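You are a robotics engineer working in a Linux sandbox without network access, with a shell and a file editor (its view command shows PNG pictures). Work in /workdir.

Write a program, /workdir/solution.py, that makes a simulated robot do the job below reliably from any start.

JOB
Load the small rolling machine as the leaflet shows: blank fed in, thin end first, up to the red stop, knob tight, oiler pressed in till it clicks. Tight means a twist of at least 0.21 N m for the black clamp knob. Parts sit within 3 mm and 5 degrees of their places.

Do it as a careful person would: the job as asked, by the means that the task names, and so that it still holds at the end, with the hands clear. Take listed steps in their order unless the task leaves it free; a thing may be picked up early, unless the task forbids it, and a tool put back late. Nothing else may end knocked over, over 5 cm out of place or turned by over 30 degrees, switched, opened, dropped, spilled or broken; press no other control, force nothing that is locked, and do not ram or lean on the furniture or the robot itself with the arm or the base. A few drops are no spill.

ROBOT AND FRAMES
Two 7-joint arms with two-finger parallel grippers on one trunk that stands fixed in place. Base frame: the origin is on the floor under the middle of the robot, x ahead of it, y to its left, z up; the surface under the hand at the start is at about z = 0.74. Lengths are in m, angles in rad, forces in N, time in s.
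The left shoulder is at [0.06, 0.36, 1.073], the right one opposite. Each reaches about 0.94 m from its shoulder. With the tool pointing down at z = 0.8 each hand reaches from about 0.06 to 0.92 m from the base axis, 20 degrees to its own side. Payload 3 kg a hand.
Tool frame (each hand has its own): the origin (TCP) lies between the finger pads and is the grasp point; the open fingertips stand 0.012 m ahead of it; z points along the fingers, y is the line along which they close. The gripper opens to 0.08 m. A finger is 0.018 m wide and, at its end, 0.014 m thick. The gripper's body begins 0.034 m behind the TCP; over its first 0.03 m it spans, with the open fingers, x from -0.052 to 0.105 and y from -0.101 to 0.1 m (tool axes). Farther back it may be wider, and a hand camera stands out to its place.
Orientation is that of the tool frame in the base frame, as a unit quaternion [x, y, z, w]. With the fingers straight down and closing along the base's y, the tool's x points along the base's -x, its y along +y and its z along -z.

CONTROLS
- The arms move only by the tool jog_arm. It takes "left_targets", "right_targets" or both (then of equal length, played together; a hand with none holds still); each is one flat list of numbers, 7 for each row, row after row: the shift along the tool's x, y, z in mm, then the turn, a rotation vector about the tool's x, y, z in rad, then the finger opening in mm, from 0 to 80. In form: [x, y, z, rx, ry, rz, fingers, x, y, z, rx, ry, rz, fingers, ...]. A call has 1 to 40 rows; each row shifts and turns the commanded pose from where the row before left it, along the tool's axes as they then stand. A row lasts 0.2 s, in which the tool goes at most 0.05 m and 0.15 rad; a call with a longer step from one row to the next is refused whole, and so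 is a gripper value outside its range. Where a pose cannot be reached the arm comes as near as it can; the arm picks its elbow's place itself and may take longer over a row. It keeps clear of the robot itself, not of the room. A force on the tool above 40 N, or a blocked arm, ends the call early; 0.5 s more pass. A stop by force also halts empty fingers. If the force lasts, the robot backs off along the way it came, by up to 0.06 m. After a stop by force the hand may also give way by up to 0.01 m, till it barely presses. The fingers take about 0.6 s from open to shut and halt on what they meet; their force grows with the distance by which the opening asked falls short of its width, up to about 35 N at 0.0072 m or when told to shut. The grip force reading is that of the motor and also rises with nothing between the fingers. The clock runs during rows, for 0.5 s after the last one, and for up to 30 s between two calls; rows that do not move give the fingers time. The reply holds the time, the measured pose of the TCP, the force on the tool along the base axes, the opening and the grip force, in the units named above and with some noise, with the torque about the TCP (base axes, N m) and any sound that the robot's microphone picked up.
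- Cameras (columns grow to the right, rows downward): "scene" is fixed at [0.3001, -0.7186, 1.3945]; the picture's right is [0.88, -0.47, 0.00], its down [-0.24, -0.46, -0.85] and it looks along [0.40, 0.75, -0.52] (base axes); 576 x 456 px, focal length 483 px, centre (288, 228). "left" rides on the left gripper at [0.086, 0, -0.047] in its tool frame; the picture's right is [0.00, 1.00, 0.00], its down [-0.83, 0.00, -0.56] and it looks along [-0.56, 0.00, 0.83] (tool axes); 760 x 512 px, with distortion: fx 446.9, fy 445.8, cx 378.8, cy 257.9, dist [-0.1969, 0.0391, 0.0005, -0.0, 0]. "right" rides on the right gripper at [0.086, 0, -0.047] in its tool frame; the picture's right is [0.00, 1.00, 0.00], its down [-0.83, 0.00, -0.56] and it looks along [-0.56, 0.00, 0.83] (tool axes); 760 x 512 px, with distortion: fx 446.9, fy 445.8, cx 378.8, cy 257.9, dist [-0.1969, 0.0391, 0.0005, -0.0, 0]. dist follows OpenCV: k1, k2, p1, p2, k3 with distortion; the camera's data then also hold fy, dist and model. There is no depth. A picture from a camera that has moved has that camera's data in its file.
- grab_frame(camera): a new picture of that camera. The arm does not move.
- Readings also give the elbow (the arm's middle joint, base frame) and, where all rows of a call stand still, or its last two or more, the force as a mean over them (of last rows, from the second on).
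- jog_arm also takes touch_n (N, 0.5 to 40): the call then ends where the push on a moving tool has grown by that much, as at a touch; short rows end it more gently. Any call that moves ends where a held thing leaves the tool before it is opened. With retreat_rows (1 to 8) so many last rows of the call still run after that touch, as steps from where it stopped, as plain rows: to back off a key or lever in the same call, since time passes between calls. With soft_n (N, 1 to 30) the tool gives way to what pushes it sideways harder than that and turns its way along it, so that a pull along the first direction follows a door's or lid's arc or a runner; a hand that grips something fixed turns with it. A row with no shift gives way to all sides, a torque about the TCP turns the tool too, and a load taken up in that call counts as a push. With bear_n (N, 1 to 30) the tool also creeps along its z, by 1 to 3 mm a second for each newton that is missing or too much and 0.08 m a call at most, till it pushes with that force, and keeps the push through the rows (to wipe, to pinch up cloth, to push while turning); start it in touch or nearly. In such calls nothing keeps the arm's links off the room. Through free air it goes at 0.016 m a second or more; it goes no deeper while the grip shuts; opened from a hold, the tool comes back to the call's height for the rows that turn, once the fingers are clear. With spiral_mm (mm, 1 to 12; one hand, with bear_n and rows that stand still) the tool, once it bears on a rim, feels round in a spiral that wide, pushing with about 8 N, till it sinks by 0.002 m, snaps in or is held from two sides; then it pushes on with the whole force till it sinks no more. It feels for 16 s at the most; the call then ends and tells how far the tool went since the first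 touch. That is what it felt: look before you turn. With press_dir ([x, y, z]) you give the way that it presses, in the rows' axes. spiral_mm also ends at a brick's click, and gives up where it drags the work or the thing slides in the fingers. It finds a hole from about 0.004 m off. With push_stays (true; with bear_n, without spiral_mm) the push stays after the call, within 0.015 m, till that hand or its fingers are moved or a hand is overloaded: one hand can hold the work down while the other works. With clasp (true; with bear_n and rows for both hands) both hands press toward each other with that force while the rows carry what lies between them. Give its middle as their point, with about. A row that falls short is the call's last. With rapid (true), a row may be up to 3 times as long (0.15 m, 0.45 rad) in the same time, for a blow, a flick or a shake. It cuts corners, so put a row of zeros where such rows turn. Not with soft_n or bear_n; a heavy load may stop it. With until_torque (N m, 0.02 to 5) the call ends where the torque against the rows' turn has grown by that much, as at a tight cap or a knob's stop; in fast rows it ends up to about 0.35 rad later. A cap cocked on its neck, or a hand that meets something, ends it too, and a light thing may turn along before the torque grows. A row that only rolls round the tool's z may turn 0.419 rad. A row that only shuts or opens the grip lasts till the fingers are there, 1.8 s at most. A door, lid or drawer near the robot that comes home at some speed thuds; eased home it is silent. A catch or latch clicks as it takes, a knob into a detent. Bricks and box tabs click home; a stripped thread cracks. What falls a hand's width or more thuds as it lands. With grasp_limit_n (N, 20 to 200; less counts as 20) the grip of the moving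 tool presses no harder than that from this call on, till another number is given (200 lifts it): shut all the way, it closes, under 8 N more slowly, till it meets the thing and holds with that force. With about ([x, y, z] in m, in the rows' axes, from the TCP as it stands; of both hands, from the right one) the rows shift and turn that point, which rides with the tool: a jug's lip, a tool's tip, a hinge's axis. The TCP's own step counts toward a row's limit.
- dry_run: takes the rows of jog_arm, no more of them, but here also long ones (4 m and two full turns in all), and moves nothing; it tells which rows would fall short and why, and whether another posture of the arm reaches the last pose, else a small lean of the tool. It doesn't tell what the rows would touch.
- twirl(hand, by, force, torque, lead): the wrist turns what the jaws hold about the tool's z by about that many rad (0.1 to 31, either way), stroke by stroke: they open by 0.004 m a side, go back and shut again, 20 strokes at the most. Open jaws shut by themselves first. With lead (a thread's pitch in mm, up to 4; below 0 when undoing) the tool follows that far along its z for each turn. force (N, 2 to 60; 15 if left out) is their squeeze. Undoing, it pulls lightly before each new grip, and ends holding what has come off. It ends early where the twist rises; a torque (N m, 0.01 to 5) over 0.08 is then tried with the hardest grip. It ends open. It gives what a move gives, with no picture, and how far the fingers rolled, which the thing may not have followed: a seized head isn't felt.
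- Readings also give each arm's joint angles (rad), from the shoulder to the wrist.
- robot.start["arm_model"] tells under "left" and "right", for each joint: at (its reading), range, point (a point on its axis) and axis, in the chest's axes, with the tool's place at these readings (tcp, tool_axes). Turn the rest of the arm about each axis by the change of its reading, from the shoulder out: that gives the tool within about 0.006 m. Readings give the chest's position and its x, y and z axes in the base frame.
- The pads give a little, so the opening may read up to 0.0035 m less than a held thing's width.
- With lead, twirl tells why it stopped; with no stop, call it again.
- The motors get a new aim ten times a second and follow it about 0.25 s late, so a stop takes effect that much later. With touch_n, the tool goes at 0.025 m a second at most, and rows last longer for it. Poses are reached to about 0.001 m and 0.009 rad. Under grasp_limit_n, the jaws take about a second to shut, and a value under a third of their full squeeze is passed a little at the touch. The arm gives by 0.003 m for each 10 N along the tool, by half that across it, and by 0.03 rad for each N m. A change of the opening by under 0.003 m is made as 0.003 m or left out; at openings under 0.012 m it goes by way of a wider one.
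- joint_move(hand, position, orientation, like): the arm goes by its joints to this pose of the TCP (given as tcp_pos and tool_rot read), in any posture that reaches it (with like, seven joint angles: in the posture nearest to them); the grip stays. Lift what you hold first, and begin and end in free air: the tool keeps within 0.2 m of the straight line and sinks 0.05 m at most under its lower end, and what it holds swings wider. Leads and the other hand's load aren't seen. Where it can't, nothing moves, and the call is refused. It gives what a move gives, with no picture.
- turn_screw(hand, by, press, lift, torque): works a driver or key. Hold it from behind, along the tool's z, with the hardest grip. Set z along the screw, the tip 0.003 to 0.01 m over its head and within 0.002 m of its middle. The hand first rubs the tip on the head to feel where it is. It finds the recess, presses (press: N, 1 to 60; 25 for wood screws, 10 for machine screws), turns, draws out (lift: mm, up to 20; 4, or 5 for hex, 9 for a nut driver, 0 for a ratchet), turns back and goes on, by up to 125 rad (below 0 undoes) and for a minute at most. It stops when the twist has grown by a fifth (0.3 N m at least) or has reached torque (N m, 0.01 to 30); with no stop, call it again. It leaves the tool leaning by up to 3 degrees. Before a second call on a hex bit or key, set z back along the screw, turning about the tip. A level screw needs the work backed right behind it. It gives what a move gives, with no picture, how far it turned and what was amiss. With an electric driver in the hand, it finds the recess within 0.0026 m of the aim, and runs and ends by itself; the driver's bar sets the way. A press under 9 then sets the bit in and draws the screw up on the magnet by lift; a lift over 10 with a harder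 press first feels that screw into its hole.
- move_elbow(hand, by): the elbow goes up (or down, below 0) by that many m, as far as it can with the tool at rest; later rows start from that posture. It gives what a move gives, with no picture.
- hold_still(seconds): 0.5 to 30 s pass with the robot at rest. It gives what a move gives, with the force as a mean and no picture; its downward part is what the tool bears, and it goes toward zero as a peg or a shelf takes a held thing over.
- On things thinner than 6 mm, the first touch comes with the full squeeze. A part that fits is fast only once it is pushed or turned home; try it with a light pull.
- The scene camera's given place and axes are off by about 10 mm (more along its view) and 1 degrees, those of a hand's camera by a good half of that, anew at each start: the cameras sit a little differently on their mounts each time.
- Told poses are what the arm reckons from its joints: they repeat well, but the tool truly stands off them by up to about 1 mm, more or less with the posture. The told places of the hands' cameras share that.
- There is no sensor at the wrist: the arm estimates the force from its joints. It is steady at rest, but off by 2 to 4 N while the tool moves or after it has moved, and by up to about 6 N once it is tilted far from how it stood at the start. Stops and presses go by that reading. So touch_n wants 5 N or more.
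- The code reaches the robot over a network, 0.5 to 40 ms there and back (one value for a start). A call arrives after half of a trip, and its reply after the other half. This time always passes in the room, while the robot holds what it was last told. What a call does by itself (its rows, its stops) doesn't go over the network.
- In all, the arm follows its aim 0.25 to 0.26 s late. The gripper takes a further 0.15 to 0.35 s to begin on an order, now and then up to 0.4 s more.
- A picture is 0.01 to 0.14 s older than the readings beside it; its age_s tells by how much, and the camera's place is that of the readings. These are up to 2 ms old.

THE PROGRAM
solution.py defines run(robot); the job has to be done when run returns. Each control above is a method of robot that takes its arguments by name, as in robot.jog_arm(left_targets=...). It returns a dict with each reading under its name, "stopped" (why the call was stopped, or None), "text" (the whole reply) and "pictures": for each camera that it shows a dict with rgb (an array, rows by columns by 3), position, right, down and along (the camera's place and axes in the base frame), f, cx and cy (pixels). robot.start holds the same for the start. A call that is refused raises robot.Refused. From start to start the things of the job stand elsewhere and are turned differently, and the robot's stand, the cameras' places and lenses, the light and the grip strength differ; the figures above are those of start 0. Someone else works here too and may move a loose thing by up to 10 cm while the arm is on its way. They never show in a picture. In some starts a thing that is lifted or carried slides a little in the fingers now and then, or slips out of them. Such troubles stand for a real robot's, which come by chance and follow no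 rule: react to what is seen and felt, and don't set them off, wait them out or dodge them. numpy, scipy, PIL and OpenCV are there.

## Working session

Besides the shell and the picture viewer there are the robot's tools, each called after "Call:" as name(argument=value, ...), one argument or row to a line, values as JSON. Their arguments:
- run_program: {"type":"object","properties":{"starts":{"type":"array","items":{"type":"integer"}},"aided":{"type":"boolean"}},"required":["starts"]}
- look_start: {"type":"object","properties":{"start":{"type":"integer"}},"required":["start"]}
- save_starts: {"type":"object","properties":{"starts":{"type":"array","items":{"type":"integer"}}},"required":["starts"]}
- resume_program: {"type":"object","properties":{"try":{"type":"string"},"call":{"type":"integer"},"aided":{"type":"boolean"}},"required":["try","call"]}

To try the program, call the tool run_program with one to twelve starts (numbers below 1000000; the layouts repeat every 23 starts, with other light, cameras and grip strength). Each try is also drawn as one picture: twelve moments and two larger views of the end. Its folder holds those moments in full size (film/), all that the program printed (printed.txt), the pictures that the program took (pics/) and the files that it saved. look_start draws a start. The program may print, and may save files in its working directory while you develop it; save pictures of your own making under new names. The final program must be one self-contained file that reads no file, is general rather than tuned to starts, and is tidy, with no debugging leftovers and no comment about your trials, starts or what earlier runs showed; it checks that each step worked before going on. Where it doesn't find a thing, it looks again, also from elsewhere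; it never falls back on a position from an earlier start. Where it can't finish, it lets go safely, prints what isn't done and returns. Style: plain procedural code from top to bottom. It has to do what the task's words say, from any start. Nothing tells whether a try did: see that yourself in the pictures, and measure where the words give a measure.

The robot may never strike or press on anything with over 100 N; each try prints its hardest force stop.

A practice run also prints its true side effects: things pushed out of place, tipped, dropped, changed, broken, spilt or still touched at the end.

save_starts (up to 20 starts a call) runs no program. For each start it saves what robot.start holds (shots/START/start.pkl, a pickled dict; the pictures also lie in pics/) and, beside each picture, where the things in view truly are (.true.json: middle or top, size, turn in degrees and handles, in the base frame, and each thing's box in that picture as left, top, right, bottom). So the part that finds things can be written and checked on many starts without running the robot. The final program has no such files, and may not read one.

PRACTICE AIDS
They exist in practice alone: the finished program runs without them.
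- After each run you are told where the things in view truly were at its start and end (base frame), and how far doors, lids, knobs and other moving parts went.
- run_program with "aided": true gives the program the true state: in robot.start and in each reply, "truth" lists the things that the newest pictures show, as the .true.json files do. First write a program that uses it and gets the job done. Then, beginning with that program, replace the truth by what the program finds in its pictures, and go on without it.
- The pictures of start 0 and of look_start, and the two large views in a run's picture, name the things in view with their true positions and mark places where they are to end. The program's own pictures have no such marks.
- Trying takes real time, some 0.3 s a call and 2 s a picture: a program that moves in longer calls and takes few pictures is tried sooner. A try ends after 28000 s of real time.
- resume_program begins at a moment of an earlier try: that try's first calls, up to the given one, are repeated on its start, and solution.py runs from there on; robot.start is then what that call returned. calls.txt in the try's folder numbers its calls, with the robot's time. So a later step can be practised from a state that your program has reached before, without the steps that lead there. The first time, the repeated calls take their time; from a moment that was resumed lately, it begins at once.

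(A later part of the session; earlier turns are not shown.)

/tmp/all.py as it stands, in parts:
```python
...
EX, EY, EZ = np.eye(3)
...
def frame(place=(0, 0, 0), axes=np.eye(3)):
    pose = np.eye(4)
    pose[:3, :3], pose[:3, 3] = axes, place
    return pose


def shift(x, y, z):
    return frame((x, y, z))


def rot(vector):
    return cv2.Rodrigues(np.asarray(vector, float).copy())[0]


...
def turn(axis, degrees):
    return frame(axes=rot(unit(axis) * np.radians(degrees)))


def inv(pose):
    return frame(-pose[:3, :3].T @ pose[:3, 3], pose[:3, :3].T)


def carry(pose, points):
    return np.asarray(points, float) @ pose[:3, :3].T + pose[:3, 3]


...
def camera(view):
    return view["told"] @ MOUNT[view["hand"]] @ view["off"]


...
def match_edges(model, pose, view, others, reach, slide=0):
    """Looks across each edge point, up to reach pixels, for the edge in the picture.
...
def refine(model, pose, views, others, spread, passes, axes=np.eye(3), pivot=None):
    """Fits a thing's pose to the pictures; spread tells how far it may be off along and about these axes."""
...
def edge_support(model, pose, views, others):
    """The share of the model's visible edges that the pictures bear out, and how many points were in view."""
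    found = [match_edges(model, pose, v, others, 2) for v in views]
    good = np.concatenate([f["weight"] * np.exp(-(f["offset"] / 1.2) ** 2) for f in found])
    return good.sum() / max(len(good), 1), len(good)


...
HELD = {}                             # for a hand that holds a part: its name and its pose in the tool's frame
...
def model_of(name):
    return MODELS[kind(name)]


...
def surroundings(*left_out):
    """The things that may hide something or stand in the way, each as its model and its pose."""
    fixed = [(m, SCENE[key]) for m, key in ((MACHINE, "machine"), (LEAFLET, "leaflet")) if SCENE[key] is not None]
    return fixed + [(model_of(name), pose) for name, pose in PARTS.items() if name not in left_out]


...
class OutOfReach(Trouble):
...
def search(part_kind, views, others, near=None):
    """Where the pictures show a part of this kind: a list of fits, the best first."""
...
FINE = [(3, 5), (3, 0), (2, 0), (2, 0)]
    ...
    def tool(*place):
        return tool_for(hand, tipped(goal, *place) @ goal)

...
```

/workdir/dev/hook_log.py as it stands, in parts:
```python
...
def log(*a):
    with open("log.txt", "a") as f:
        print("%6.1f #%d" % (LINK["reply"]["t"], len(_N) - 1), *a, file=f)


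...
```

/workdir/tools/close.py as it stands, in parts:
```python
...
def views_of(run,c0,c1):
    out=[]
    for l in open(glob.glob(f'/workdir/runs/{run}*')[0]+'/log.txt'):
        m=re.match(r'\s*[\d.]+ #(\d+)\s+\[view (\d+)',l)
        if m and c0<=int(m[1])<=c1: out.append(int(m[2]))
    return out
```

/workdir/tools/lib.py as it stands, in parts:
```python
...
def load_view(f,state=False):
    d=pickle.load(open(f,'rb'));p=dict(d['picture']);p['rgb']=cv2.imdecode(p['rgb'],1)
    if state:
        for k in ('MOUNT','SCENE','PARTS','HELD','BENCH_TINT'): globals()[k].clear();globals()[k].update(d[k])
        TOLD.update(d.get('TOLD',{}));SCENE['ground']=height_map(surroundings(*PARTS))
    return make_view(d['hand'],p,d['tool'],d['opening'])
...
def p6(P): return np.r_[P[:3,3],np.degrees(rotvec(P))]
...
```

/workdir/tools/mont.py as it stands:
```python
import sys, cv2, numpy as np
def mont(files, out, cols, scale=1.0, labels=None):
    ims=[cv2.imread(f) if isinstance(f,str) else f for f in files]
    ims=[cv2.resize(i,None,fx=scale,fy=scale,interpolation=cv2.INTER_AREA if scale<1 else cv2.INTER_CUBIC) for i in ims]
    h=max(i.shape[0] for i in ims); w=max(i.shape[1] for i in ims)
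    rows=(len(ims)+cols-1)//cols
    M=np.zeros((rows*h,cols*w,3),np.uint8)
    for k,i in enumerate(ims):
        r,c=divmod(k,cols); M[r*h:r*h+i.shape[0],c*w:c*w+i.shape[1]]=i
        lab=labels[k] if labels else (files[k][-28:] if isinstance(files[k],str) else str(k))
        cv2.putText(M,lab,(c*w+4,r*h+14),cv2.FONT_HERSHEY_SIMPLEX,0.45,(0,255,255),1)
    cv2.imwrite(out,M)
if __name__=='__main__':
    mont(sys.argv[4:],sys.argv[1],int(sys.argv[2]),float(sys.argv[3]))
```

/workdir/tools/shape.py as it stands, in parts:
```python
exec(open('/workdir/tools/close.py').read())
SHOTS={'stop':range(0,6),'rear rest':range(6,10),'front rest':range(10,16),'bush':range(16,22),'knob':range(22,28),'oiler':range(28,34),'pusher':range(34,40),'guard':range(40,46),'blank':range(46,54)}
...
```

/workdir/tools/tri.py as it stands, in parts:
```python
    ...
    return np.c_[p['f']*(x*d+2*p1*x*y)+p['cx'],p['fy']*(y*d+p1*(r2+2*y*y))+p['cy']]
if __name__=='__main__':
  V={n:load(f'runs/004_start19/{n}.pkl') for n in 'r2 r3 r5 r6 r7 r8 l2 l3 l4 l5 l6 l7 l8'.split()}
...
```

View /tmp/o.png

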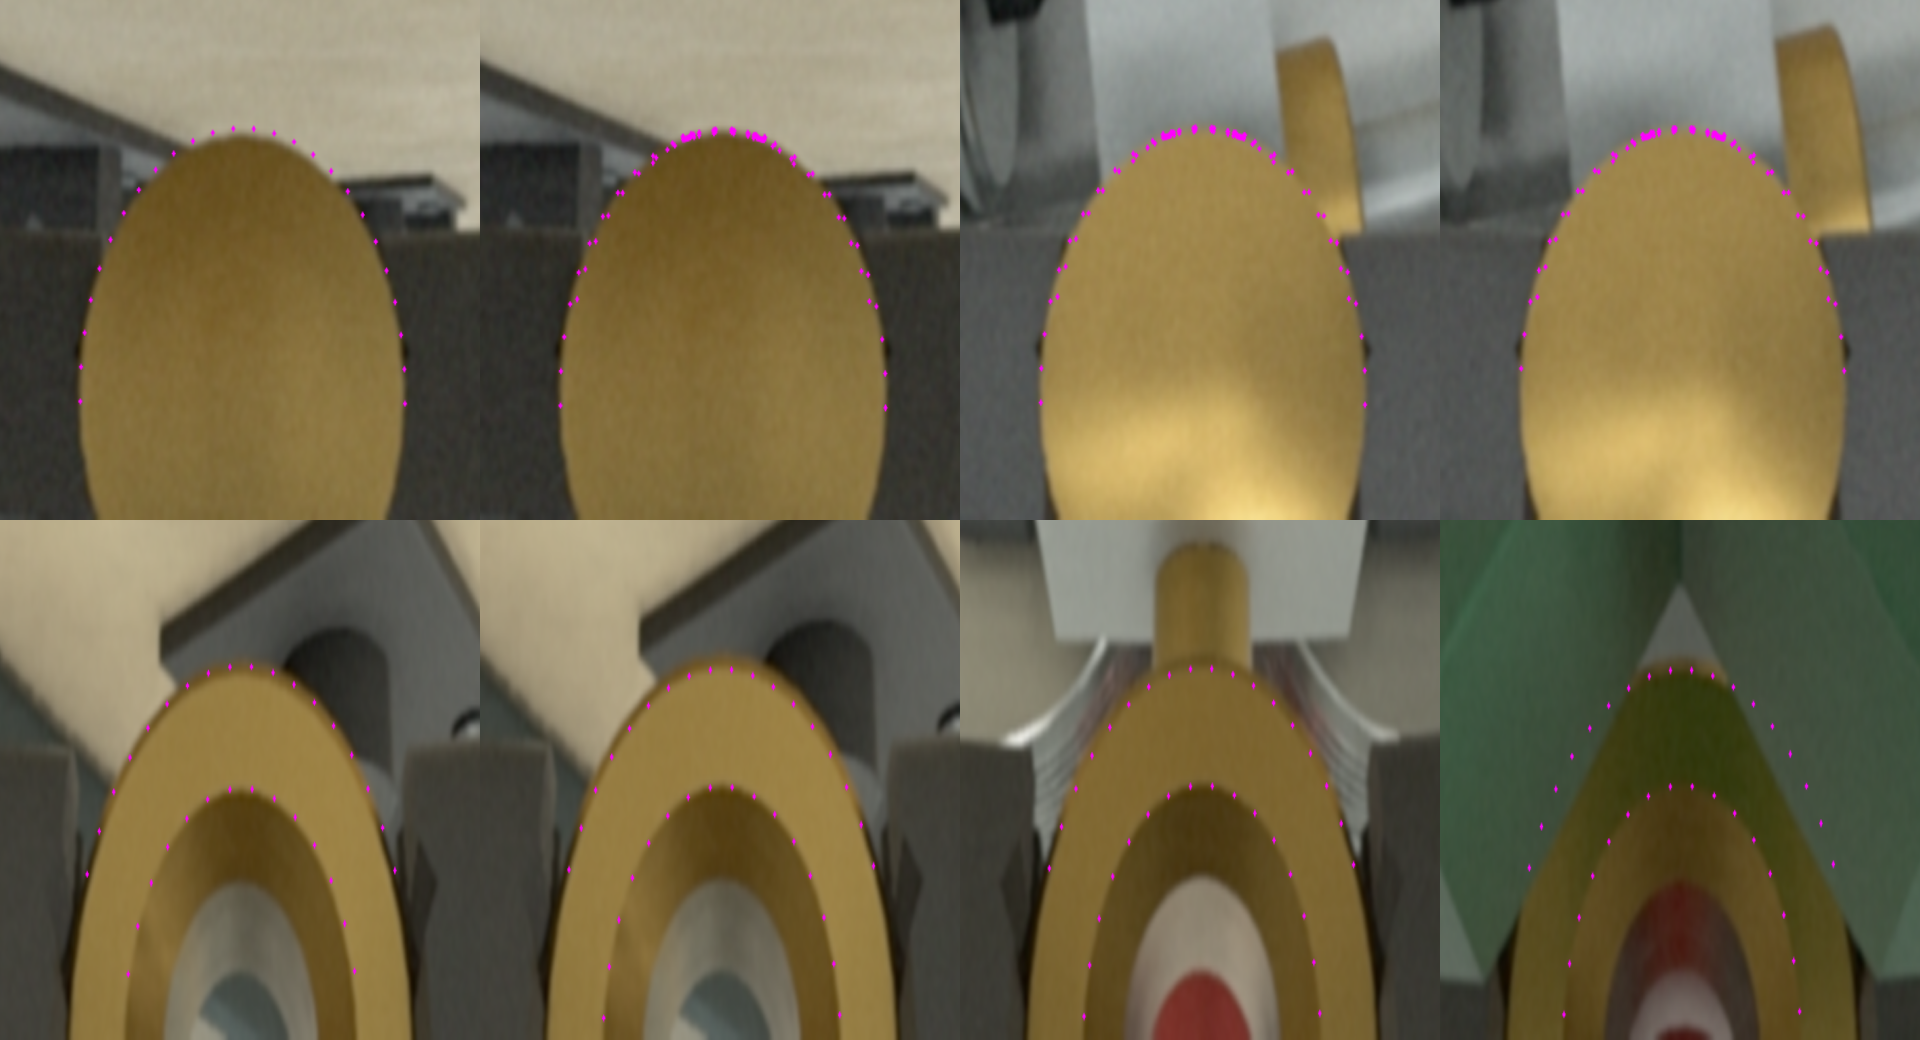

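```bash
cd /workdir && tools/lg 049_start72 "===== bush call 288" 200 | grep -v " push plan\|review" | awk '/peck/{n++; if(n>3) next} !/peck/{if($0!~/in hand|slid/) n=0; if(n>3) next} {print}' | head -150 | cut -c1-150
```

```text
 543.4 #288 ===== bush call 288
 547.8 #290 in hand bush 0.50 0.50 [-0.03 -0.01 -0.21 -0. -0. -0.] [1.11 -0.04 -0.94 0. -0.19 -0.]
 554.7 #292 in hand bush 0.07 0.12 [-0.18 -0.05 -0.25 -0. -0. 0.] [1.25 -0.07 -3.45 -0. -4.95 -0.]
 554.7 #292 slid bush 0.18 [-5.93 0. -4.15 0. -14.97 -0.]
 554.7 #292 machine [0. 0. -0.] [0. 0. 0.]
 554.7 #292 off [28.06 0.38]
 558.8 #294 TROUBLE the right hand met something on its way down
 558.8 #294 ===== bush call 294
 560.8 #296 in hand bush 0.11 0.16 [-0.59 0.19 -0.91 0. 0. -0.] [-0.98 -0.06 -1.9 -0. -5. 0.]
 560.8 #296 slid bush 0.27 [-1.71 0.22 -5.43 0. -0.66 -0.]
 565.8 #298 in hand bush 0.11 0.20 [-0.58 0.2 -0.91 0. -0. -0.] [-1.94 0.17 -1.4 -0. -5.08 -0.]
 565.8 #298 slid bush 0.24 [-8. -0.37 -5.47 0. -0.38 0.01]
 565.8 #298 machine [0. 0. -0.] [0. 0. 0.]
 565.8 #298 off [23.66 0.17]
 569.4 #300 TROUBLE the right hand met something on its way down
 569.4 #300 ===== bush call 300
 571.6 #302 in hand bush 0.05 0.15 [-0.29 0.06 -0.48 0. 0. -0.] [-4.71 0.18 -1.41 0. -5.16 -0.]
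 571.6 #302 slid bush 0.24 [-7.65 -0.06 -6.35 0. -0.77 0.]
 576.6 #304 in hand bush 0.05 0.16 [-0.33 -0.01 -0.48 0. -0. 0.] [-1.07 0.11 -2.43 -0. -4.99 -0.]
 576.6 #304 slid bush 0.24 [-7.72 -0.07 -6.32 0. -0.8 0.]
 576.6 #304 machine [0. 0. -0.] [0. 0. 0.]
 576.6 #304 off [24.25 0.23]
 580.5 #306 TROUBLE the right hand met something on its way down
 580.5 #306 ===== bush call 306
 582.7 #308 in hand bush 0.00 0.15 [-0.01 -0.01 -0.01 0. -0. 0.] [0.57 0.1 -4.16 0. -4.93 0.]
 582.7 #308 slid bush 0.27 [-7.54 0.01 -7.15 -0. -0.73 -0.]
 592.1 #310 in hand bush 0.26 0.46 [-0.03 0.02 -0.04 0. -0. -0.] [-1.83 0.15 2.64 0. -5.54 -0.01]
 592.1 #310 machine [0. 0.01 -0.02] [0. 0. 0.]
 592.1 #310 off [21.48 5.86]
 595.5 #314 in hand bush 0.47 0.29 [0. 0.2 -0. 0. -0. -0.01] [-0.73 0.03 -1.59 -0. 5.3 -0.]
 595.5 #314 machine [0. 0.01 -0.02] [0. 0. 0.]
 595.5 #314 off [0.57 0.08]
 603.8 #320 again bush 0.29 [653.16 117.18 763.34 -32.8 -176.93 -0.09] [1.56 0.]
 603.8 #320 TROUBLE the bush is no longer where it was
 603.8 #320 ===== bush call 320
 623.4 #329 find bush 0.69 305 [678.18 108.66 757.19 84.63 60.61 51.77]
 623.4 #329 plan bush via None bush right direct 4.3 detour inf
 650.2 #332 again bush 0.67 [678.24 108.53 756.98 84.73 60.38 51.58] [0.27 0.27]
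 652.7 #334 again bush 0.62 [678.08 108.64 757.29 84.75 60.36 51.56] [0.37 0.03]
 656.2 #337 down None [0.78 0.41 -0.52 -0.12 0.3 -0.2] [0.9 0. -0.6]
 658.0 #338 grip 33.6 34 35.6 [0.9 -0.1 -0.6]
 659.8 #340 in hand bush 0.54 0.67 [0.32 -0.03 0.16 0. 0. 0.] [0.58 -0.06 -0.29 0. 5.5 0.]
 665.2 #342 in hand bush 0.54 0.62 [0.02 -0.01 0.02 0. 0. -0.] [-2.63 0.03 1.64 -0. -5.52 0.]
 665.2 #342 machine [-0.27 -0.2 -0.14] [-0.01 -0.04 0.27]
 665.2 #342 off [71.64 0.17]
 670.8 #346 in hand bush 0.08 0.09 [0.07 -0.13 0.25 0. -0. -0.] [-1.8 -0.11 1.64 -0. 5.02 0.]
 670.8 #346 slid bush 0.09 [-1.8 -0.11 1.64 -0. 5.02 0.]
 670.8 #346 machine [-0.32 -0.35 -0.17] [-0. 0.01 0.18]
 670.8 #346 off [0.69 0.19]
 675.2 #348 peck [0 0] True in 3.2 [-0.27 -14.8 -1.05 0.05 -0.04 -0.04] [-0.1 -1.1 -2.9]
 677.7 #350 peck [-1 0] True in 1.9 [0.53 -16.1 -0.05 0.05 -0.04 -0.04] [-0.1 -1.7 -3.5]
 680.3 #352 peck [0 -1] True in 3.7 [0.03 -14.3 -0.55 0.05 -0.04 -0.04] [0. -1.3 -3.5]
 784.5 #435 TROUBLE the bush does not go into its place
 784.5 #435 ===== bush call 435
 789.0 #437 in hand bush 0.54 0.63 [0.02 -0.01 0.02 -0. 0. 0.] [-1.75 0.04 1.19 0. 5.28 0.]
 794.8 #439 in hand bush 0.69 0.75 [0.09 -0. 0.04 -0. 0. -0.] [-1.38 0.04 1. -0. 5.34 -0.]
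 794.8 #439 machine [0. 0. -0.] [0. 0. 0.]
 794.8 #439 off [25.73 0.41]
 798.3 #443 in hand bush 0.67 0.74 [0.06 0.01 -0.03 -0. 0. -0.] [-1.44 0.05 0.96 -0. 5.38 -0.]
 798.3 #443 machine [0. 0. -0.] [0. 0. 0.]
 798.3 #443 off [0.56 0.41]
 807.0 #449 again bush 0.68 [650.56 97.03 757.33 0. 99. 0.53] [3.16 0.37]
 807.0 #449 plan bush via None bush right direct 4.0 detour inf
 815.5 #451 again bush 0.68 [650.3 96.86 757.15 0.41 98.98 0.18] [0.39 0.47]
 817.9 #453 again bush 0.60 [650.33 97.21 757.61 0.67 99. -0.04] [0.56 0.3]
 821.4 #456 down None [0.42 0.31 0.28 -0.4 -0.03 -0.12] [0.7 -0.6 -0.5]
 823.0 #457 grip 33.300000000000004 34 36.4 [0.8 -0.7 -0.9]
 824.7 #459 in hand bush 0.56 0.67 [0.36 -0.09 0.12 0. 0. 0.] [0.44 -0.08 -0.11 -0. 5.42 0.]
 830.0 #461 in hand bush 0.59 0.61 [0.06 0.04 0.03 -0. 0. 0.] [-0.78 0.01 0.62 -0. 5.1 0.]
 830.0 #461 machine [-0.35 0.15 -0.21] [-0.01 -0.01 0.02]
 830.0 #461 off [70.78 0.14]
 835.3 #465 in hand bush 0.02 0.04 [-0.03 0.01 -0.05 0. 0. 0.] [0.48 0.05 1.14 0. 4.98 -0.]
 835.3 #465 slid bush 0.14 [-6.45 -0.08 -5.09 0. -30.14 0.]
 835.3 #465 machine [-0.4 -0.06 -0.18] [0.01 0. -0.04]
 835.3 #465 off [1.42 0.23]
 839.4 #467 peck [0 0] True in 2.1 [-0.03 -15.92 -0.55 0.05 -0. -0.23] [-0.5 -1.1 -2.4]
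 841.8 #469 peck [-1 0] True in 0.9 [-0.13 -17.12 0.05 0.05 -0. -0.23] [0.1 -1.1 -1.5]
 844.2 #471 peck [0 -1] True in 2.6 [-0.13 -15.42 -0.25 0.05 -0. -0.23] [1.3 -1.4 -2.2]
 945.5 #554 TROUBLE the bush does not go into its place
 945.5 #554 ===== bush call 554
 950.0 #556 in hand bush 0.56 0.64 [-0.17 0.19 -0.05 -0. 0. -0.] [-2. 0.19 1.23 -0. 5.23 -0.]
 956.9 #558 in hand bush 0.68 0.71 [0.05 -0. 0.05 0. 0. -0.] [-1.45 0.01 1.09 -0. 5.29 0.]
 956.9 #558 machine [0. 0. -0.] [0. 0. 0.]
 956.9 #558 off [23.53 0.24]
 960.4 #562 in hand bush 0.67 0.71 [0.04 0.01 -0.01 0. 0. -0.] [-0.61 0.01 0.44 0. 5.09 -0.]
 960.4 #562 machine [0. 0. -0.] [0. 0. 0.]
 960.4 #562 off [0.96 0.24]
 969.1 #568 again bush 0.67 [653.8 97.68 757.51 -0.5 98.91 0.38] [3.36 0.32]
 969.1 #568 plan bush via None bush right direct 4.0 detour inf
 977.5 #570 again bush 0.68 [653.7 97.77 757.27 -0.27 98.89 0.18] [0.26 0.26]
 980.0 #572 again bush 0.64 [653.72 97.88 757.27 -0.17 98.91 0.1] [0.1 0.12]
 983.7 #575 down None [-0.46 -0.15 -0.02 0.18 -0.16 -0.07] [1.5 0.1 -1.6]
 985.5 #576 grip 33.300000000000004 34 36.7 [1.4 0.1 -1.6]
 987.4 #578 in hand bush 0.56 0.68 [0.21 -0.08 -0.01 0. 0. 0.] [0.36 -0.08 -0.23 0. 5.46 0.]
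 992.5 #580 in hand bush 0.53 0.58 [-0.05 -0.01 0.04 0. 0. 0.] [-1.82 0.01 1.35 0. 5.23 -0.]
 992.5 #580 machine [-0.29 0.22 -0.52] [-0. -0.01 -0.04]
 992.5 #580 off [72.59 0.22]
 998.0 #584 in hand bush 0.01 0.07 [0.41 0.05 0.44 0. -0. -0.] [0.87 0.09 0.71 0. -0.01 0.]
 998.0 #584 slid bush 0.07 [0.87 0.09 0.71 0. -0.01 0.]
 998.0 #584 machine [-0.3 -0.16 -0.33] [-0.01 0.01 -0.06]
 998.0 #584 off [0.26 0.16]
1002.5 #586 peck [0 0] True in 3.1 [0.01 -14.93 -0.82 -0.11 0.02 -0.18] [0. -2.3 -4.1]
1005.0 #588 peck [-1 0] True in 2.8 [0.91 -15.23 -0.62 -0.11 0.02 -0.18] [0.8 -1. -3.]
1007.6 #590 peck [0 -1] True in 3.6 [-0.09 -14.43 -0.42 -0.11 0.02 -0.18] [0.7 -1.9 -3.8]
1111.7 #673 TROUBLE the bush does not go into its place
1111.7 #673 ===== bush call 673
1116.2 #675 in hand bush 0.55 0.60 [-0.01 0.08 -0.03 -0. 0. 0.] [-1.65 0.11 1.18 -0. 5.29 0.]
1123.3 #677 in hand bush 0.66 0.71 [0.15 0. -0. 0. 0. -0.] [-1.21 0.01 1.03 -0. 5.39 0.]
1123.3 #677 machine [0. 0. -0.] [0. 0. 0.]
1123.3 #677 off [22.5 0.33]
1126.7 #681 in hand bush 0.66 0.71 [0.09 0. -0.05 0. 0. -0.] [-1.33 0.01 1.05 -0. 5.4 0.]
1126.7 #681 machine [0. 0. -0.] [0. 0. 0.]
1126.7 #681 off [0.55 0.37]
1135.5 #687 again bush 0.65 [651.77 95.02 757.36 -0.63 99.19 0.46] [3.16 0.34]
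1135.5 #687 plan bush via None bush right direct 4.0 detour inf
1144.3 #689 again bush 0.67 [651.11 95.28 757.16 -0.52 99.17 0.36] [0.73 0.13]
1146.8 #691 again bush 0.62 [651.26 95.32 757.55 -0.62 99.2 0.45] [0.42 0.12]
1150.5 #694 down None [0.32 -0.39 0.58 0.04 -0.22 -0.26] [1.1 -0.2 -0.7]
1151.8 #695 grip 33.300000000000004 34 36.2 [0.9 -0.3 -0.8]
1153.6 #697 in hand bush 0.57 0.67 [0.3 -0.08 0.09 0. 0. 0.] [0.23 -0.09 0.02 -0. 5.37 0.]
1158.8 #699 in hand bush 0.58 0.65 [-0.06 0.02 0.07 0. 0. -0.] [-1.85 0.03 1.33 -0. 5.23 0.]
1158.8 #699 machine [-0.3 -0.1 -0.28] [-0. -0. -0.]
1158.8 #699 off [72.49 0.19]
1164.4 #703 in hand bush 0.02 0.02 [0.1 -0.03 0.17 0. -0. -0.] [-2.33 -0.01 1.87 0. 5.01 -0.]
1164.4 #703 slid bush 0.10 [0.72 -0.06 -2.78 -0. 29.9 -0.]
1164.4 #703 machine [-0.39 -0.24 -0.34] [0.02 0.04 -0.07]
1164.4 #703 off [0.53 0.29]
1168.4 #705 peck [0 0] True in 3.0 [0.19 -14.98 -0.97 -0.11 0. 0.27] [-0.9 -1.8 -3.8]
1170.9 #707 peck [-1 0] True in 2.7 [0.82 -15.28 -1.27 -0.11 0.04 0.11] [-0.5 -1.3 -4.5]
1173.3 #709 peck [0 -1] True in 3.2 [0.09 -14.78 -0.47 -0.11 0. 0.27] [-0.5 -1.6 -4.]
1277.2 #792 TROUBLE the bush does not go into its place
1277.2 #792 ===== bush call 792
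1281.8 #794 in hand bush 0.58 0.63 [0.05 0.02 0.01 -0. 0. -0.] [-0.62 -0. 0.48 -0. 5.16 0.]
1288.5 #796 in hand bush 0.67 0.71 [0.13 -0.05 0.01 0. 0. 0.] [-0.26 -0.06 0.28 0. 5.12 0.]
1288.5 #796 machine [0. 0. -0.] [0. 0. 0.]
1288.5 #796 off [22.39 0.22]
1292.0 #800 in hand bush 0.66 0.70 [0.08 0. -0.04 -0. 0. 0.] [-0.37 -0.01 0.28 0. 5.13 0.]
1292.0 #800 machine [0. 0. -0.] [0. 0. 0.]
1292.0 #800 off [0.49 0.26]
1300.8 #806 again bush 0.68 [652.81 96.03 757.38 0.43 99.17 -0.85] [3.38 0.6]
1300.8 #806 plan bush via None bush right direct 4.0 detour inf
1309.4 #808 again bush 0.66 [652.33 95.95 757.18 -0.11 99.15 -0.39] [0.52 0.62]
1311.8 #810 again bush 0.64 [652.38 96.13 757.82 0.01 99.18 -0.49] [0.67 0.14]
1315.4 #813 down None [0.03 0.21 0.1 0.39 0.04 0.07] [-0.2 0.8 -0.6]
1316.7 #814 grip 33.300000000000004 34 35.8 [-0.3 0.4 -0.6]
1318.5 #816 in hand bush 0.57 0.67 [0.38 -0.11 0.2 -0. 0. -0.] [0.39 -0.08 0.06 0. 5.41 -0.]
1323.6 #818 in hand bush 0.55 0.61 [-0.04 -0.02 0.05 0. 0. 0.] [-2.59 0.03 1.58 0. -5.46 -0.]
1323.6 #818 machine [-0.08 0.19 -0.52] [-0. -0. -0.03]
1323.6 #818 off [72.26 0.29]
1329.1 #822 in hand bush 0.04 0.04 [-0.08 0.02 -0.11 0. 0. -0.] [-0.13 0.01 -0.15 0. 0. -0.]
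```

```bash
cd /workdir && cat > tools/slides.py <<'E'
import re,glob,sys,numpy as np
for d in sorted(glob.glob('/workdir/runs/0*')):
    if d.split('/')[-1][:3]<sys.argv[1]: continue
    try: L=open(d+'/log.txt').read().split('\n')
    except: continue
    k=0;grip=''
    for i,l in enumerate(L):
        if ' grip ' in l and 'stroke' not in l: k=0;grip=l.split()[5]
        m=re.search(r'#(\d+)\s+in hand (.*?) ([\d.]+) ([\d.]+) \[(.*?)\] \[(.*?)\]',l)
        if m:
            k+=1
            f,s=float(m[3]),float(m[4]);a=np.array(m[5].split(),float);b=np.array(m[6].split(),float)
            if s>f+min(0.05+0.03*np.linalg.norm(a[:3]-b[:3]),0.2) and (np.linalg.norm(b[:3])>1 or abs(b[4])>1.5) and k<=4:
                print(d.split('/')[-1],m[1],'look',k,'grip',grip,m[2],f,s,b[[0,2,4]])
E
python tools/slides.py 030
```

```text
030_start24 80 look 2 grip 41.3 rear rest 0.39 0.94 [1.92 0.86 0.52]
030_start24 100 look 1 grip 41.0 rear rest 0.56 0.79 [-3.12  1.93  1.84]
030_start24 190 look 1 grip 41.0 blank 0.61 0.71 [ 0.11 -0.42  1.49]
030_start24 703 look 1 grip 40.9 pusher 0.58 0.67 [-0.27 -0.57  0.61]
030_start24 909 look 1 grip 40.9 pusher 0.63 0.71 [ 1.03 -1.35 -0.65]
030_start33 35 look 2 grip 22.2 front rest 0.23 0.63 [ 0.45  0.1  -0.01]
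030_start33 143 look 2 grip 22.5 bush 0.1 0.64 [-2.38 -0.74 -0.05]
030_start33 147 look 3 grip 22.5 bush 0.55 0.67 [-0.22  1.03 -3.27]
030_start33 200 look 1 grip 22.3 blank 0.11 0.8 [-0.05  0.09 -0.23]
030_start33 233 look 1 grip 22.4 pusher 0.23 0.86 [-0.11 -0.06 -0.04]
030_start33 235 look 2 grip 22.4 pusher 0.22 0.88 [ 0.43 -0.32  0.16]
030_start33 331 look 1 grip 21.5 pusher 0.23 0.91 [ 0.41 -0.11 -0.13]
030_start33 333 look 2 grip 21.5 pusher 0.24 0.9 [-1.17  0.4   0.04]
030_start33 365 look 2 grip 21.8 knob 0.24 0.41 [-2.13  1.57 -0.01]
030_start33 369 look 3 grip 21.8 knob 0.55 0.71 [ 1.99 -1.03  0.67]
030_start41 337 look 1 grip 30.4 knob 0.49 0.6 [0.22 0.08 0.1 ]
031_start41 236 look 4 grip  pusher 0.4 0.86 [ 0.27  0.22 -2.91]
036_start41 531 look 2 grip  guard 0.26 0.52 [-0.03 -0.04  1.6 ]
042_start47 142 look 1 grip 37.6 blank 0.36 0.78 [-0.01 -0.07  4.63]
042_start53 110 look 2 grip 44.1 bush 0.54 0.71 [-2.49  1.88  0.26]
042_start60 158 look 2 grip 38.1 bush 0.52 0.71 [-3.39  2.05  7.19]
042_start61 316 look 1 grip 40.4 blank 0.68 0.78 [0.06 3.11 0.84]
046_start12 190 look 1 grip 26.2 blank 0.54 0.81 [ 1.56 -0.1  -5.86]
047_start12 230 look 1 grip 25.9 blank 0.57 0.96 [-2.75  0.14  3.44]
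047_start12 233 look 2 grip 25.9 blank 0.69 0.8 [0.   0.04 2.27]
047_start12 257 look 1 grip 26.1 blank 0.29 0.82 [-0.71  0.89 -6.49]
049_start70 116 look 3 grip 42.8 bush 0.6 0.68 [-0.1   0.57 -2.88]
049_start71 148 look 2 grip 22.0 blank 0.7 0.85 [-2.68  1.16 -0.01]
049_start72 108 look 1 grip 36.0 bush 0.47 0.78 [-2.15  1.28 -4.91]
049_start72 273 look 2 grip 35.7 bush 0.39 0.52 [ 0.5  -0.3  -5.47]
049_start72 340 look 1 grip 35.6 bush 0.54 0.67 [ 0.58 -0.29  5.5 ]
049_start72 356 look 4 grip 35.6 bush 0.15 0.24 [-0.96  0.54 -4.98]
049_start72 459 look 1 grip 36.4 bush 0.56 0.67 [ 0.44 -0.11  5.42]
049_start72 578 look 1 grip 36.7 bush 0.56 0.68 [ 0.36 -0.23  5.46]
049_start72 697 look 1 grip 36.2 bush 0.57 0.67 [0.23 0.02 5.37]
049_start72 816 look 1 grip 35.8 bush 0.57 0.67 [0.39 0.06 5.41]
049_start74 113 look 3 grip 31.1 bush 0.62 0.69 [-0.56  0.57 -3.17]
049_start75 88 look 3 grip 32.6 stop 0.65 0.78 [-1.06  1.57  4.37]
049_start75 108 look 1 grip 32.8 bush 0.64 0.76 [-1.31  1.43  5.62]
049_start75 114 look 3 grip 32.8 bush 0.35 0.43 [-0.35  0.18 -5.  ]
049_start75 306 look 1 grip 33.1 oiler 0.63 0.84 [-0.34  1.09  5.65]
049_start76 112 look 1 grip 34.0 bush 0.67 0.81 [-1.43  0.31  5.41]
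049_start76 128 look 4 grip 34.0 bush 0.39 0.5 [-0.28  0.51 -5.19]
049_start76 218 look 1 grip 34.1 blank 0.48 0.78 [-2.45  5.7  -0.96]
```

```bash
cd /workdir && sed -n 30,80p tools/lib.py; cat tools/ed.py; ls runs | tail -70 | tr '\n' ' '; du -sh runs; df -h . | tail -1
```

```text
    if state:
        for k in ('MOUNT','SCENE','PARTS','HELD','BENCH_TINT'): globals()[k].clear();globals()[k].update(d[k])
        TOLD.update(d.get('TOLD',{}));SCENE['ground']=height_map(surroundings(*PARTS))
    return make_view(d['hand'],p,d['tool'],d['opening'])
SHOULDER.update(left=np.array([60,360,1073.]),right=np.array([60,-360,1073.]))
class Fake:
    "kinematic stand-in for offline path tests"
    class Refused(Exception): pass
    def __init__(s,n):
        s.start=pickle.load(open(f'/workdir/shots/{n}/start.pkl','rb'));s.r=dict(s.start);s.rows=0;s.log=[]
    def jog_arm(s,**k):
        for h in('left','right'):
            if h+'_targets' not in k: continue
            P=frame(np.array(s.r[h+'_tcp_pos'])*1000,Rotation.from_quat(s.r[h+'_tool_rot']).as_matrix())
            for r in np.reshape(k[h+'_targets'],(-1,7)):
                assert np.linalg.norm(r[:3])<=50 and np.linalg.norm(r[3:6])<=0.15,r
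                P=nudged(P,r[:6]);s.rows+=1;a=posture(h,P[None]);s.log.append((a['reach'][0],abs(a['roll'][0]),a['bend'][0]))
            s.r[h+'_tcp_pos']=P[:3,3]/1000;s.r[h+'_tool_rot']=Rotation.from_matrix(P[:3,:3]).as_quat();s.r[h+'_grip_width']=r[6]/1000
        return dict(s.r)
    def grab_frame(s,camera): return s.start
MXY={0:(785,150),1:(835,0),2:(785,200),3:(785,-200),4:(835,150),5:(785,200),6:(785,0),7:(785,100),8:(785,150),9:(835,150),10:(785,150),11:(785,100),12:(785,150),13:(835,150),14:(785,50),15:(785,50),16:(835,0),17:(785,50),18:(835,100),19:(785,100),20:(835,0),21:(835,50),22:(785,100)}
SURV={int(d.split('start')[1]):d for d in sorted(glob.glob('/workdir/runs/00[789]_start*')+glob.glob('/workdir/runs/010_start*'))}
def reset():
    for h in MOUNT: MOUNT[h]=np.eye(4)
    TOLD.clear();BENCH_TINT.clear();PARTS.clear();HELD.clear();SCENE.update(bench=740.,machine=None,leaflet=None)
def load_survey(s):
    reset();vs=[load_view(f'{SURV[s]}/v{i:03d}.pkl') for i in range(12)]
    return vs
def p6(P): return np.r_[P[:3,3],np.degrees(rotvec(P))]
KIND={'green vee rest':'rest','red depth stop':'stop','bronze guide bush':'bush','short steel blank':'blank','blue pusher block':'pusher','clear die guard':'guard','black clamp knob':'knob','brass drip oiler':'oiler'}
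def true_pose(t):
    k=KIND[t['name']];y=t['yaw']
    if k in('rest','pusher','guard'): R=turn(EZ,y+90)
    elif k in('stop','knob'): R=turn(EZ,y+(30 if k=='knob' else 0))
    elif k=='bush': R=turn(EZ,y-90)@turn(EX,90+t['tilt'])
    elif k=='blank': R=turn(EZ,y-90)@turn(EX,90)
    else: R=turn(EZ,(y if t['centre'][2]<0.755 else -90)-90)@turn(EX,90)
    return shift(*(np.array(t['centre'])*1000-carry(R,MODELS[k]['middle'])))@R
def true_parts(s):
    P={}
    for t in truth(s):
        if t['name'] in KIND:
            k=KIND[t['name']]
            P[('front rest' if 'front rest' not in P else 'rear rest') if k=='rest' else k]=true_pose(t)
    return P
def perr(k,A,B):
    d=carry(A,MODELS[k]['middle'])-carry(B,MODELS[k]['middle'])
    a=angle_between(A[:3,2],B[:3,2]) if SECTORS[k]==36 else min(miss(A@turn(EZ,360/SECTORS[k]*i),B)[1] for i in range(SECTORS[k]))
    return d,a
def calibrated(s):
    vs=load_survey(s)
def sub(f,a,b,n=1):
    s=open(f).read();assert s.count(a)>=1,(f,a);open(f,'w').write(s.replace(a,b) if n==0 else s.replace(a,b,n))
G='src/10_geom.py';M='src/20_models.py';V='src/30_see.py';R='src/40_room.py';O='src/50_move.py';F='src/60_find.py';P='src/70_plan.py';A='src/80_act.py';S='src/85_steps.py';J='src/90_job.py'
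007_start1 007_start3 008_start13 008_start14 008_start15 008_start21 008_start22 008_start5 008_start7 008_start8 009_start17 010_start6 011_start6 012_start6 013_start6 014_start6 015_start6 016_start6 017_start6 018_start6 019_start6 020_start6 021_start6 022_start6 023_start6 024_start6 025_start12 025_start14 025_start17 025_start4 026_start0 027_start12 027_start14 027_start17 027_start4 028_start17 029_start17 030_start24 030_start25 030_start33 030_start41 031_start41 032_start41 033_start41 034_start41 035_start41 036_start41 037_start41 038_start41 039_start41 040_start41 041_start33 042_start47 042_start53 042_start60 042_start61 043_start33 044_start33 045_start33 046_start12 047_start12 048_start60 049_start69 049_start70 049_start71 049_start72 049_start73 049_start74 049_start75 049_start76 4.1G	runs
/dev/vda        252G  5.7G   76G   7% /
```

```bash
cd /workdir && cat > tools/test_trace.py <<'E'
exec(open('/workdir/tools/close.py').read())
def traced(model, pose, view, others):
    found = match_edges({**model}, pose, view, others, 2)
    good = found["weight"] > 0.5
    index, slope = found["index"][good], found["slope"][good]
    at = carry(inv(pose), found["points"][good] + slope * (found["offset"][good] / (slope ** 2).sum(1))[:, None])
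    to_eye = carry(inv(pose), camera(view)[:3, 3]) - at
    return {**model, "at": at, "way": model["way"][index], "n1": to_eye, "n2": -to_eye, "sharp": np.ones(len(at), bool), "slack": 1.0}
def episodes(d):
    eps=[];last=None
    for l in open(d+'/log.txt'):
        m=re.match(r'\s*[\d.]+ #(\d+)\s+\[view (\d+)',l)
        if m: last=(int(m[1]),int(m[2]))
        if ' grip ' in l and 'stroke' not in l: eps.append([])
        m=re.search(r'in hand (.*?) ([\d.]+) ([\d.]+) ',l)
        if m and eps: eps[-1].append((*last,m[1],float(m[2]),float(m[3])))
    return [e for e in eps if len(e)>1]
if __name__=='__main__':
  for pat in sys.argv[1:]:
    for d in sorted(glob.glob('/workdir/runs/'+pat+'*')):
      for e in episodes(d):
        tr=None;out=[]
        for call,n,name,f,s in e[:6]:
            v=load_view(f'{d}/v{n:03d}.pkl',True);tool=v['tool'];others=surroundings();model=model_of(name)
            if tr is None:
                ih=HELD[v['hand']][1]
                pose=refine(model,tool@ih,[v],others,[1,.5,1,.003,.0015,.004],FINE,tool[:3,:3],tool[:3,3])
                if edge_support(model,pose,[v],others)[0]<0.4:
                    load_view(f'{d}/v{n+1:03d}.pkl',True)
                    if v['hand'] in HELD: pose=tool@HELD[v['hand']][1]
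                ih=inv(tool)@pose;tr=traced(model,pose,v,others);out.append('n=%d'%len(tr['at']));continue
            same,cnt=edge_support(tr,tool@ih,[v],others)
            fits=[]
            for far in(-3,0,3):
              for pitch in(-5,0,5):
                g=tool@shift(-.85*far,0,.5*far)@turn(EY,pitch)@ih
                p=refine(tr,g,[v],others,[3,.5,3,.003,.04,.02],[(4,14)]+FINE,tool[:3,:3],tool[:3,3])
                fits.append((edge_support(tr,p,[v],others)[0],p6(inv(tool)@p@inv(ih))))
            b=max(fits,key=lambda f:f[0]-0.01*abs(f[1][4]))
            if b[0]>same+0.08:
                out.append('#%d %.2f>%.2f(%d) %s'%(call,same,b[0],cnt,np.round(b[1],1)))
                pose=tool@frame(b[1][:3],rot(np.radians(b[1][3:])))@ih;ih=inv(tool)@pose;tr=traced(model,pose,v,others)
            else: out.append('%.2f/%.2f'%(same,b[0]))
        print(d[-11:],name,' '.join(out),flush=True)
E
(python tools/test_trace.py 049 > /tmp/t1.txt 2>&1 &  python tools/test_trace.py 042 030 > /tmp/t2.txt 2>&1; wait); cat /tmp/t1.txt | cut -c1-230
```

```text
049_start69 front rest n=159 0.72/0.76 #39 0.57>0.70(159) [ 0.4  0.  -0.1 -0.  -0.2  0. ] 0.85/0.85
049_start69 rear rest n=148 0.76/0.78 0.70/0.72 0.65/0.69
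049_start69 stop n=204 0.85/0.85 0.85/0.87 0.81/0.85
049_start69 bush n=149 0.74/0.74 0.83/0.85
049_start69 blank n=64 0.91/0.94 0.87/0.91
049_start69 pusher n=141 0.89/0.95 0.90/0.95 #205 0.45>0.94(139) [-0.1 -0.   0.   0.1  1.2 -0.1] #216 0.41>0.95(136) [-0.   0.  -0.1 -0.   1.1  0. ] 0.89/0.92
049_start69 pusher n=139 0.97/0.97 0.98/0.98 0.88/0.92
049_start69 knob n=81 #270 0.79>0.88(79) [ 0.1 -0.2 -0.   0.   0.1  0.1] 0.85/0.85
049_start69 oiler n=131 0.93/0.93 0.91/0.90
049_start69 oiler n=56 #412 0.18>0.72(56) [ 0.5 -0.   1.4  0.  -0.  -0.1] 0.93/0.93 0.94/0.94
049_start69 guard n=409 0.84/0.86 0.85/0.86
049_start69 guard n=412 0.84/0.85 0.77/0.78 #478 0.61>0.74(396) [-0.1  0.   0.1  0.1  0.2  0.3]
049_start70 front rest n=137 0.85/0.87 0.65/0.68 0.68/0.72
049_start70 rear rest n=79 #60 0.82>0.92(79) [-0.   0.   0.1 -0.   0.4 -0.1] 0.91/0.92 0.87/0.88
049_start70 stop n=219 0.90/0.91 0.84/0.85 0.84/0.85
049_start70 bush n=70 0.82/0.82 0.72/0.75 0.71/0.74 0.71/0.73 0.72/0.74
049_start70 blank n=80 #188 0.77>0.85(80) [-2.6  0.   0.4 -0.  -0.  -0. ] 0.81/0.86
049_start70 pusher n=159 0.90/0.90 0.89/0.90 0.83/0.88 0.88/0.90
049_start70 knob n=84 0.73/0.75 0.67/0.74
049_start70 oiler n=150 0.75/0.77 0.87/0.87
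049_start70 oiler n=33 0.96/0.98 0.93/0.95
049_start70 guard n=374 0.84/0.85 0.78/0.81 #440 0.50>0.79(278) [-0.1 -0.   0.2 -0.1 -0.3  0.1]
049_start71 front rest n=112 0.77/0.80 0.73/0.81 0.73/0.75
049_start71 rear rest n=67 0.75/0.78 0.74/0.78 0.71/0.74
049_start71 stop n=175 0.82/0.82 0.81/0.82 #90 0.64>0.79(130) [-0.1  0.1  0.  -0.1  0.1 -0.5]
049_start71 bush n=139 0.79/0.80 0.78/0.79
049_start71 blank n=158 0.92/0.95 #150 0.72>0.80(158) [-0.  -0.1  0.   0.   0.   0.1] 0.91/0.91 0.86/0.87 0.80/0.81
049_start72 front rest n=67 0.84/0.84 0.85/0.88 0.89/0.90
049_start72 rear rest n=50 0.81/0.82 0.78/0.86 0.88/0.91
049_start72 stop n=48 0.92/0.94 0.80/0.85 0.75/0.83
049_start72 bush n=31 0.80/0.82 #114 0.61>0.71(19) [-0.2  0.1  0.3 -0.  -0.1  0. ] 0.80/0.81 0.76/0.77 0.93/0.95
049_start72 bush n=40 0.90/0.91 0.75/0.77 0.72/0.76 #285 0.69>0.84(9) [ 2.6 -0.2 -1.5 -0.  -0.  -0. ] #290 0.56>0.95(7) [ 2.2 -0.1 -1.5 -0.  -0.  -0.1]
049_start72 bush n=34 0.83/0.84 #346 0.43>0.63(6) [-2.1  0.2  2.6 -0.  -4.9 -0.1] #356 0.22>0.46(3) [-1.7 -0.2  2.2 -0.   5.1  0.1] 0.63/0.56 #380 0.55>0.77(3) [ 2.   0.1 -1.9 -0.  -0.  -0. ]
049_start72 bush n=31 0.85/0.86 #465 0.18>0.76(4) [ 3.1 -0.  -0.6  0.  -0.  -0. ] #475 0.00>0.75(2) [ 2.1  0.  -2.3 -0.   0.1  0. ] #487 0.15>0.52(3) [ 3.3 -0.  -0.3 -0.  -0.1 -0. ] 0.00/0.00
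049_start72 bush n=34 0.82/0.88 #584 0.10>0.55(6) [ 2.9  0.  -0.6  0.  -0.   0. ] #594 0.08>0.62(2) [ 3.7 -0.   0.2 -0.  -5.1 -0. ] 0.00/0.00 #618 0.04>0.98(1) [-2.8  0.   1.3 -0.   0.   0. ]
049_start72 bush n=31 0.87/0.90 #703 0.14>0.44(2) [-2.4 -0.   1.8  0.   0.   0. ] 0.42/0.46 #725 0.22>0.92(2) [-1.8  0.   2.5 -0.   0.1 -0. ] 0.93/1.00
049_start72 bush n=32 0.79/0.81 #822 0.23>0.51(4) [ 2.4  0.  -1.5  0.  -5.   0. ] #832 0.26>1.00(2) [-2.4  0.   1.8 -0.   0.   0. ] #844 0.40>0.57(7) [ 2.   0.  -2.2  0.  -5.  -0. ] #856 0.11>0.99(4) [ 1.1 -0.1  1.3 -0.  -5.  -0. 
049_start73 front rest n=112 #34 0.84>0.94(112) [-0.   0.   0.1  0.   0.2 -0.1] 0.94/0.94 0.91/0.92
049_start73 rear rest n=112 0.86/0.88 0.81/0.85 0.81/0.85
049_start73 stop n=160 0.90/0.92 0.81/0.84 0.82/0.86
049_start73 bush n=134 0.89/0.90 0.86/0.88
049_start73 blank n=53 0.79/0.83 0.80/0.81
049_start73 pusher n=114 0.90/0.92 0.89/0.91 0.75/0.81
049_start73 knob n=96 0.86/0.88 0.82/0.86
049_start73 oiler n=56 0.86/0.87 0.88/0.89
049_start73 guard n=274 0.81/0.82 0.80/0.81
049_start73 guard n=436 0.81/0.82 0.22/0.27 0.22/0.27 0.22/0.27 0.21/0.26
049_start73 guard n=456 0.80/0.80 0.84/0.85 #508 0.55>0.84(374) [-0.1  0.   0.1 -0.3  1.   0.1]
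049_start74 front rest n=144 0.89/0.91 0.91/0.92 0.93/0.94
049_start74 rear rest n=154 0.78/0.83 0.78/0.82 0.68/0.74
049_start74 stop n=215 0.77/0.81 0.81/0.84 0.70/0.78
049_start74 bush n=70 0.86/0.88 0.79/0.84 0.79/0.86
049_start74 bush n=137 0.83/0.83 0.84/0.85
049_start74 blank n=83 0.88/0.93 0.90/0.94
049_start74 knob n=78 0.83/0.87 0.84/0.87
049_start74 pusher n=124 0.92/0.92 0.91/0.92 0.84/0.85
049_start74 knob n=91 0.72/0.75 0.84/0.85
049_start74 oiler n=175 #383 0.76>0.86(175) [ 0.1 -0.1  0.1 -0.  -0.   0. ] 0.97/0.97
049_start74 guard n=243 0.88/0.88 0.84/0.85
049_start74 guard n=393 0.77/0.84 0.77/0.83 #437 0.55>0.82(356) [-0.2  0.   0.2  0.5  0.5 -0.1]
049_start75 front rest n=109 0.89/0.89 #39 0.65>0.81(108) [ 0.1  0.   0.3  0.   0.  -0.2] 0.84/0.84
049_start75 rear rest n=111 0.91/0.92 #64 0.74>0.88(109) [-0.   0.   0.3  0.   0.4 -0. ] 0.91/0.91
049_start75 stop n=138 0.86/0.92 #88 0.79>0.88(48) [-1.1  0.   0.8 -0.  -0.1  0.1] 0.00/0.00
049_start75 bush n=35 0.92/0.92 #114 0.66>0.78(20) [ 0.3  0.  -0.2 -0.  -5.2  0. ] #124 0.72>0.83(21) [ 0.1 -0.  -0.   0.   5.  -0. ]
049_start75 blank n=65 #156 0.75>0.85(65) [ 2.5 -0.1 -0.3  0.  -0.4  0. ] 0.91/0.91
049_start75 pusher n=119 0.89/0.95 #193 0.84>0.94(119) [-0.  -0.1  0.1 -0.1  0.   0.2] 0.80/0.84
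049_start75 knob n=37 0.81/0.81 0.79/0.79
049_start75 oiler n=26 0.83/0.90 0.86/0.89 0.89/0.91 0.87/0.88 0.89/0.90
049_start76 front rest n=125 0.91/0.92 #39 0.72>0.88(124) [-0.1  0.1  0.2 -0.   0.6 -0.2] 0.83/0.83
049_start76 rear rest n=107 0.82/0.89 0.80/0.87 0.83/0.85
049_start76 stop n=206 0.87/0.88 0.80/0.85 0.75/0.83
049_start76 bush n=38 0.83/0.89 0.76/0.80 #128 0.61>0.73(25) [ 0.2  0.   0.1 -0.  -5.1 -0. ] #140 0.57>0.83(23) [-0.1  0.   0.2  0.   4.9 -0. ]
049_start76 guard n=213 0.83/0.83 0.84/0.85
049_start76 blank n=32 0.83/0.86 0.79/0.86
049_start76 pusher n=122 0.88/0.89 0.90/0.91 0.85/0.86
049_start76 knob n=39 0.87/0.94 0.79/0.86
049_start76 oiler n=122 0.85/0.88 0.84/0.88
049_start76 guard n=329 0.80/0.81 0.82/0.85 #434 0.52>0.87(148) [-0.2  0.   0.2 -0.   0.2  0.4]
```

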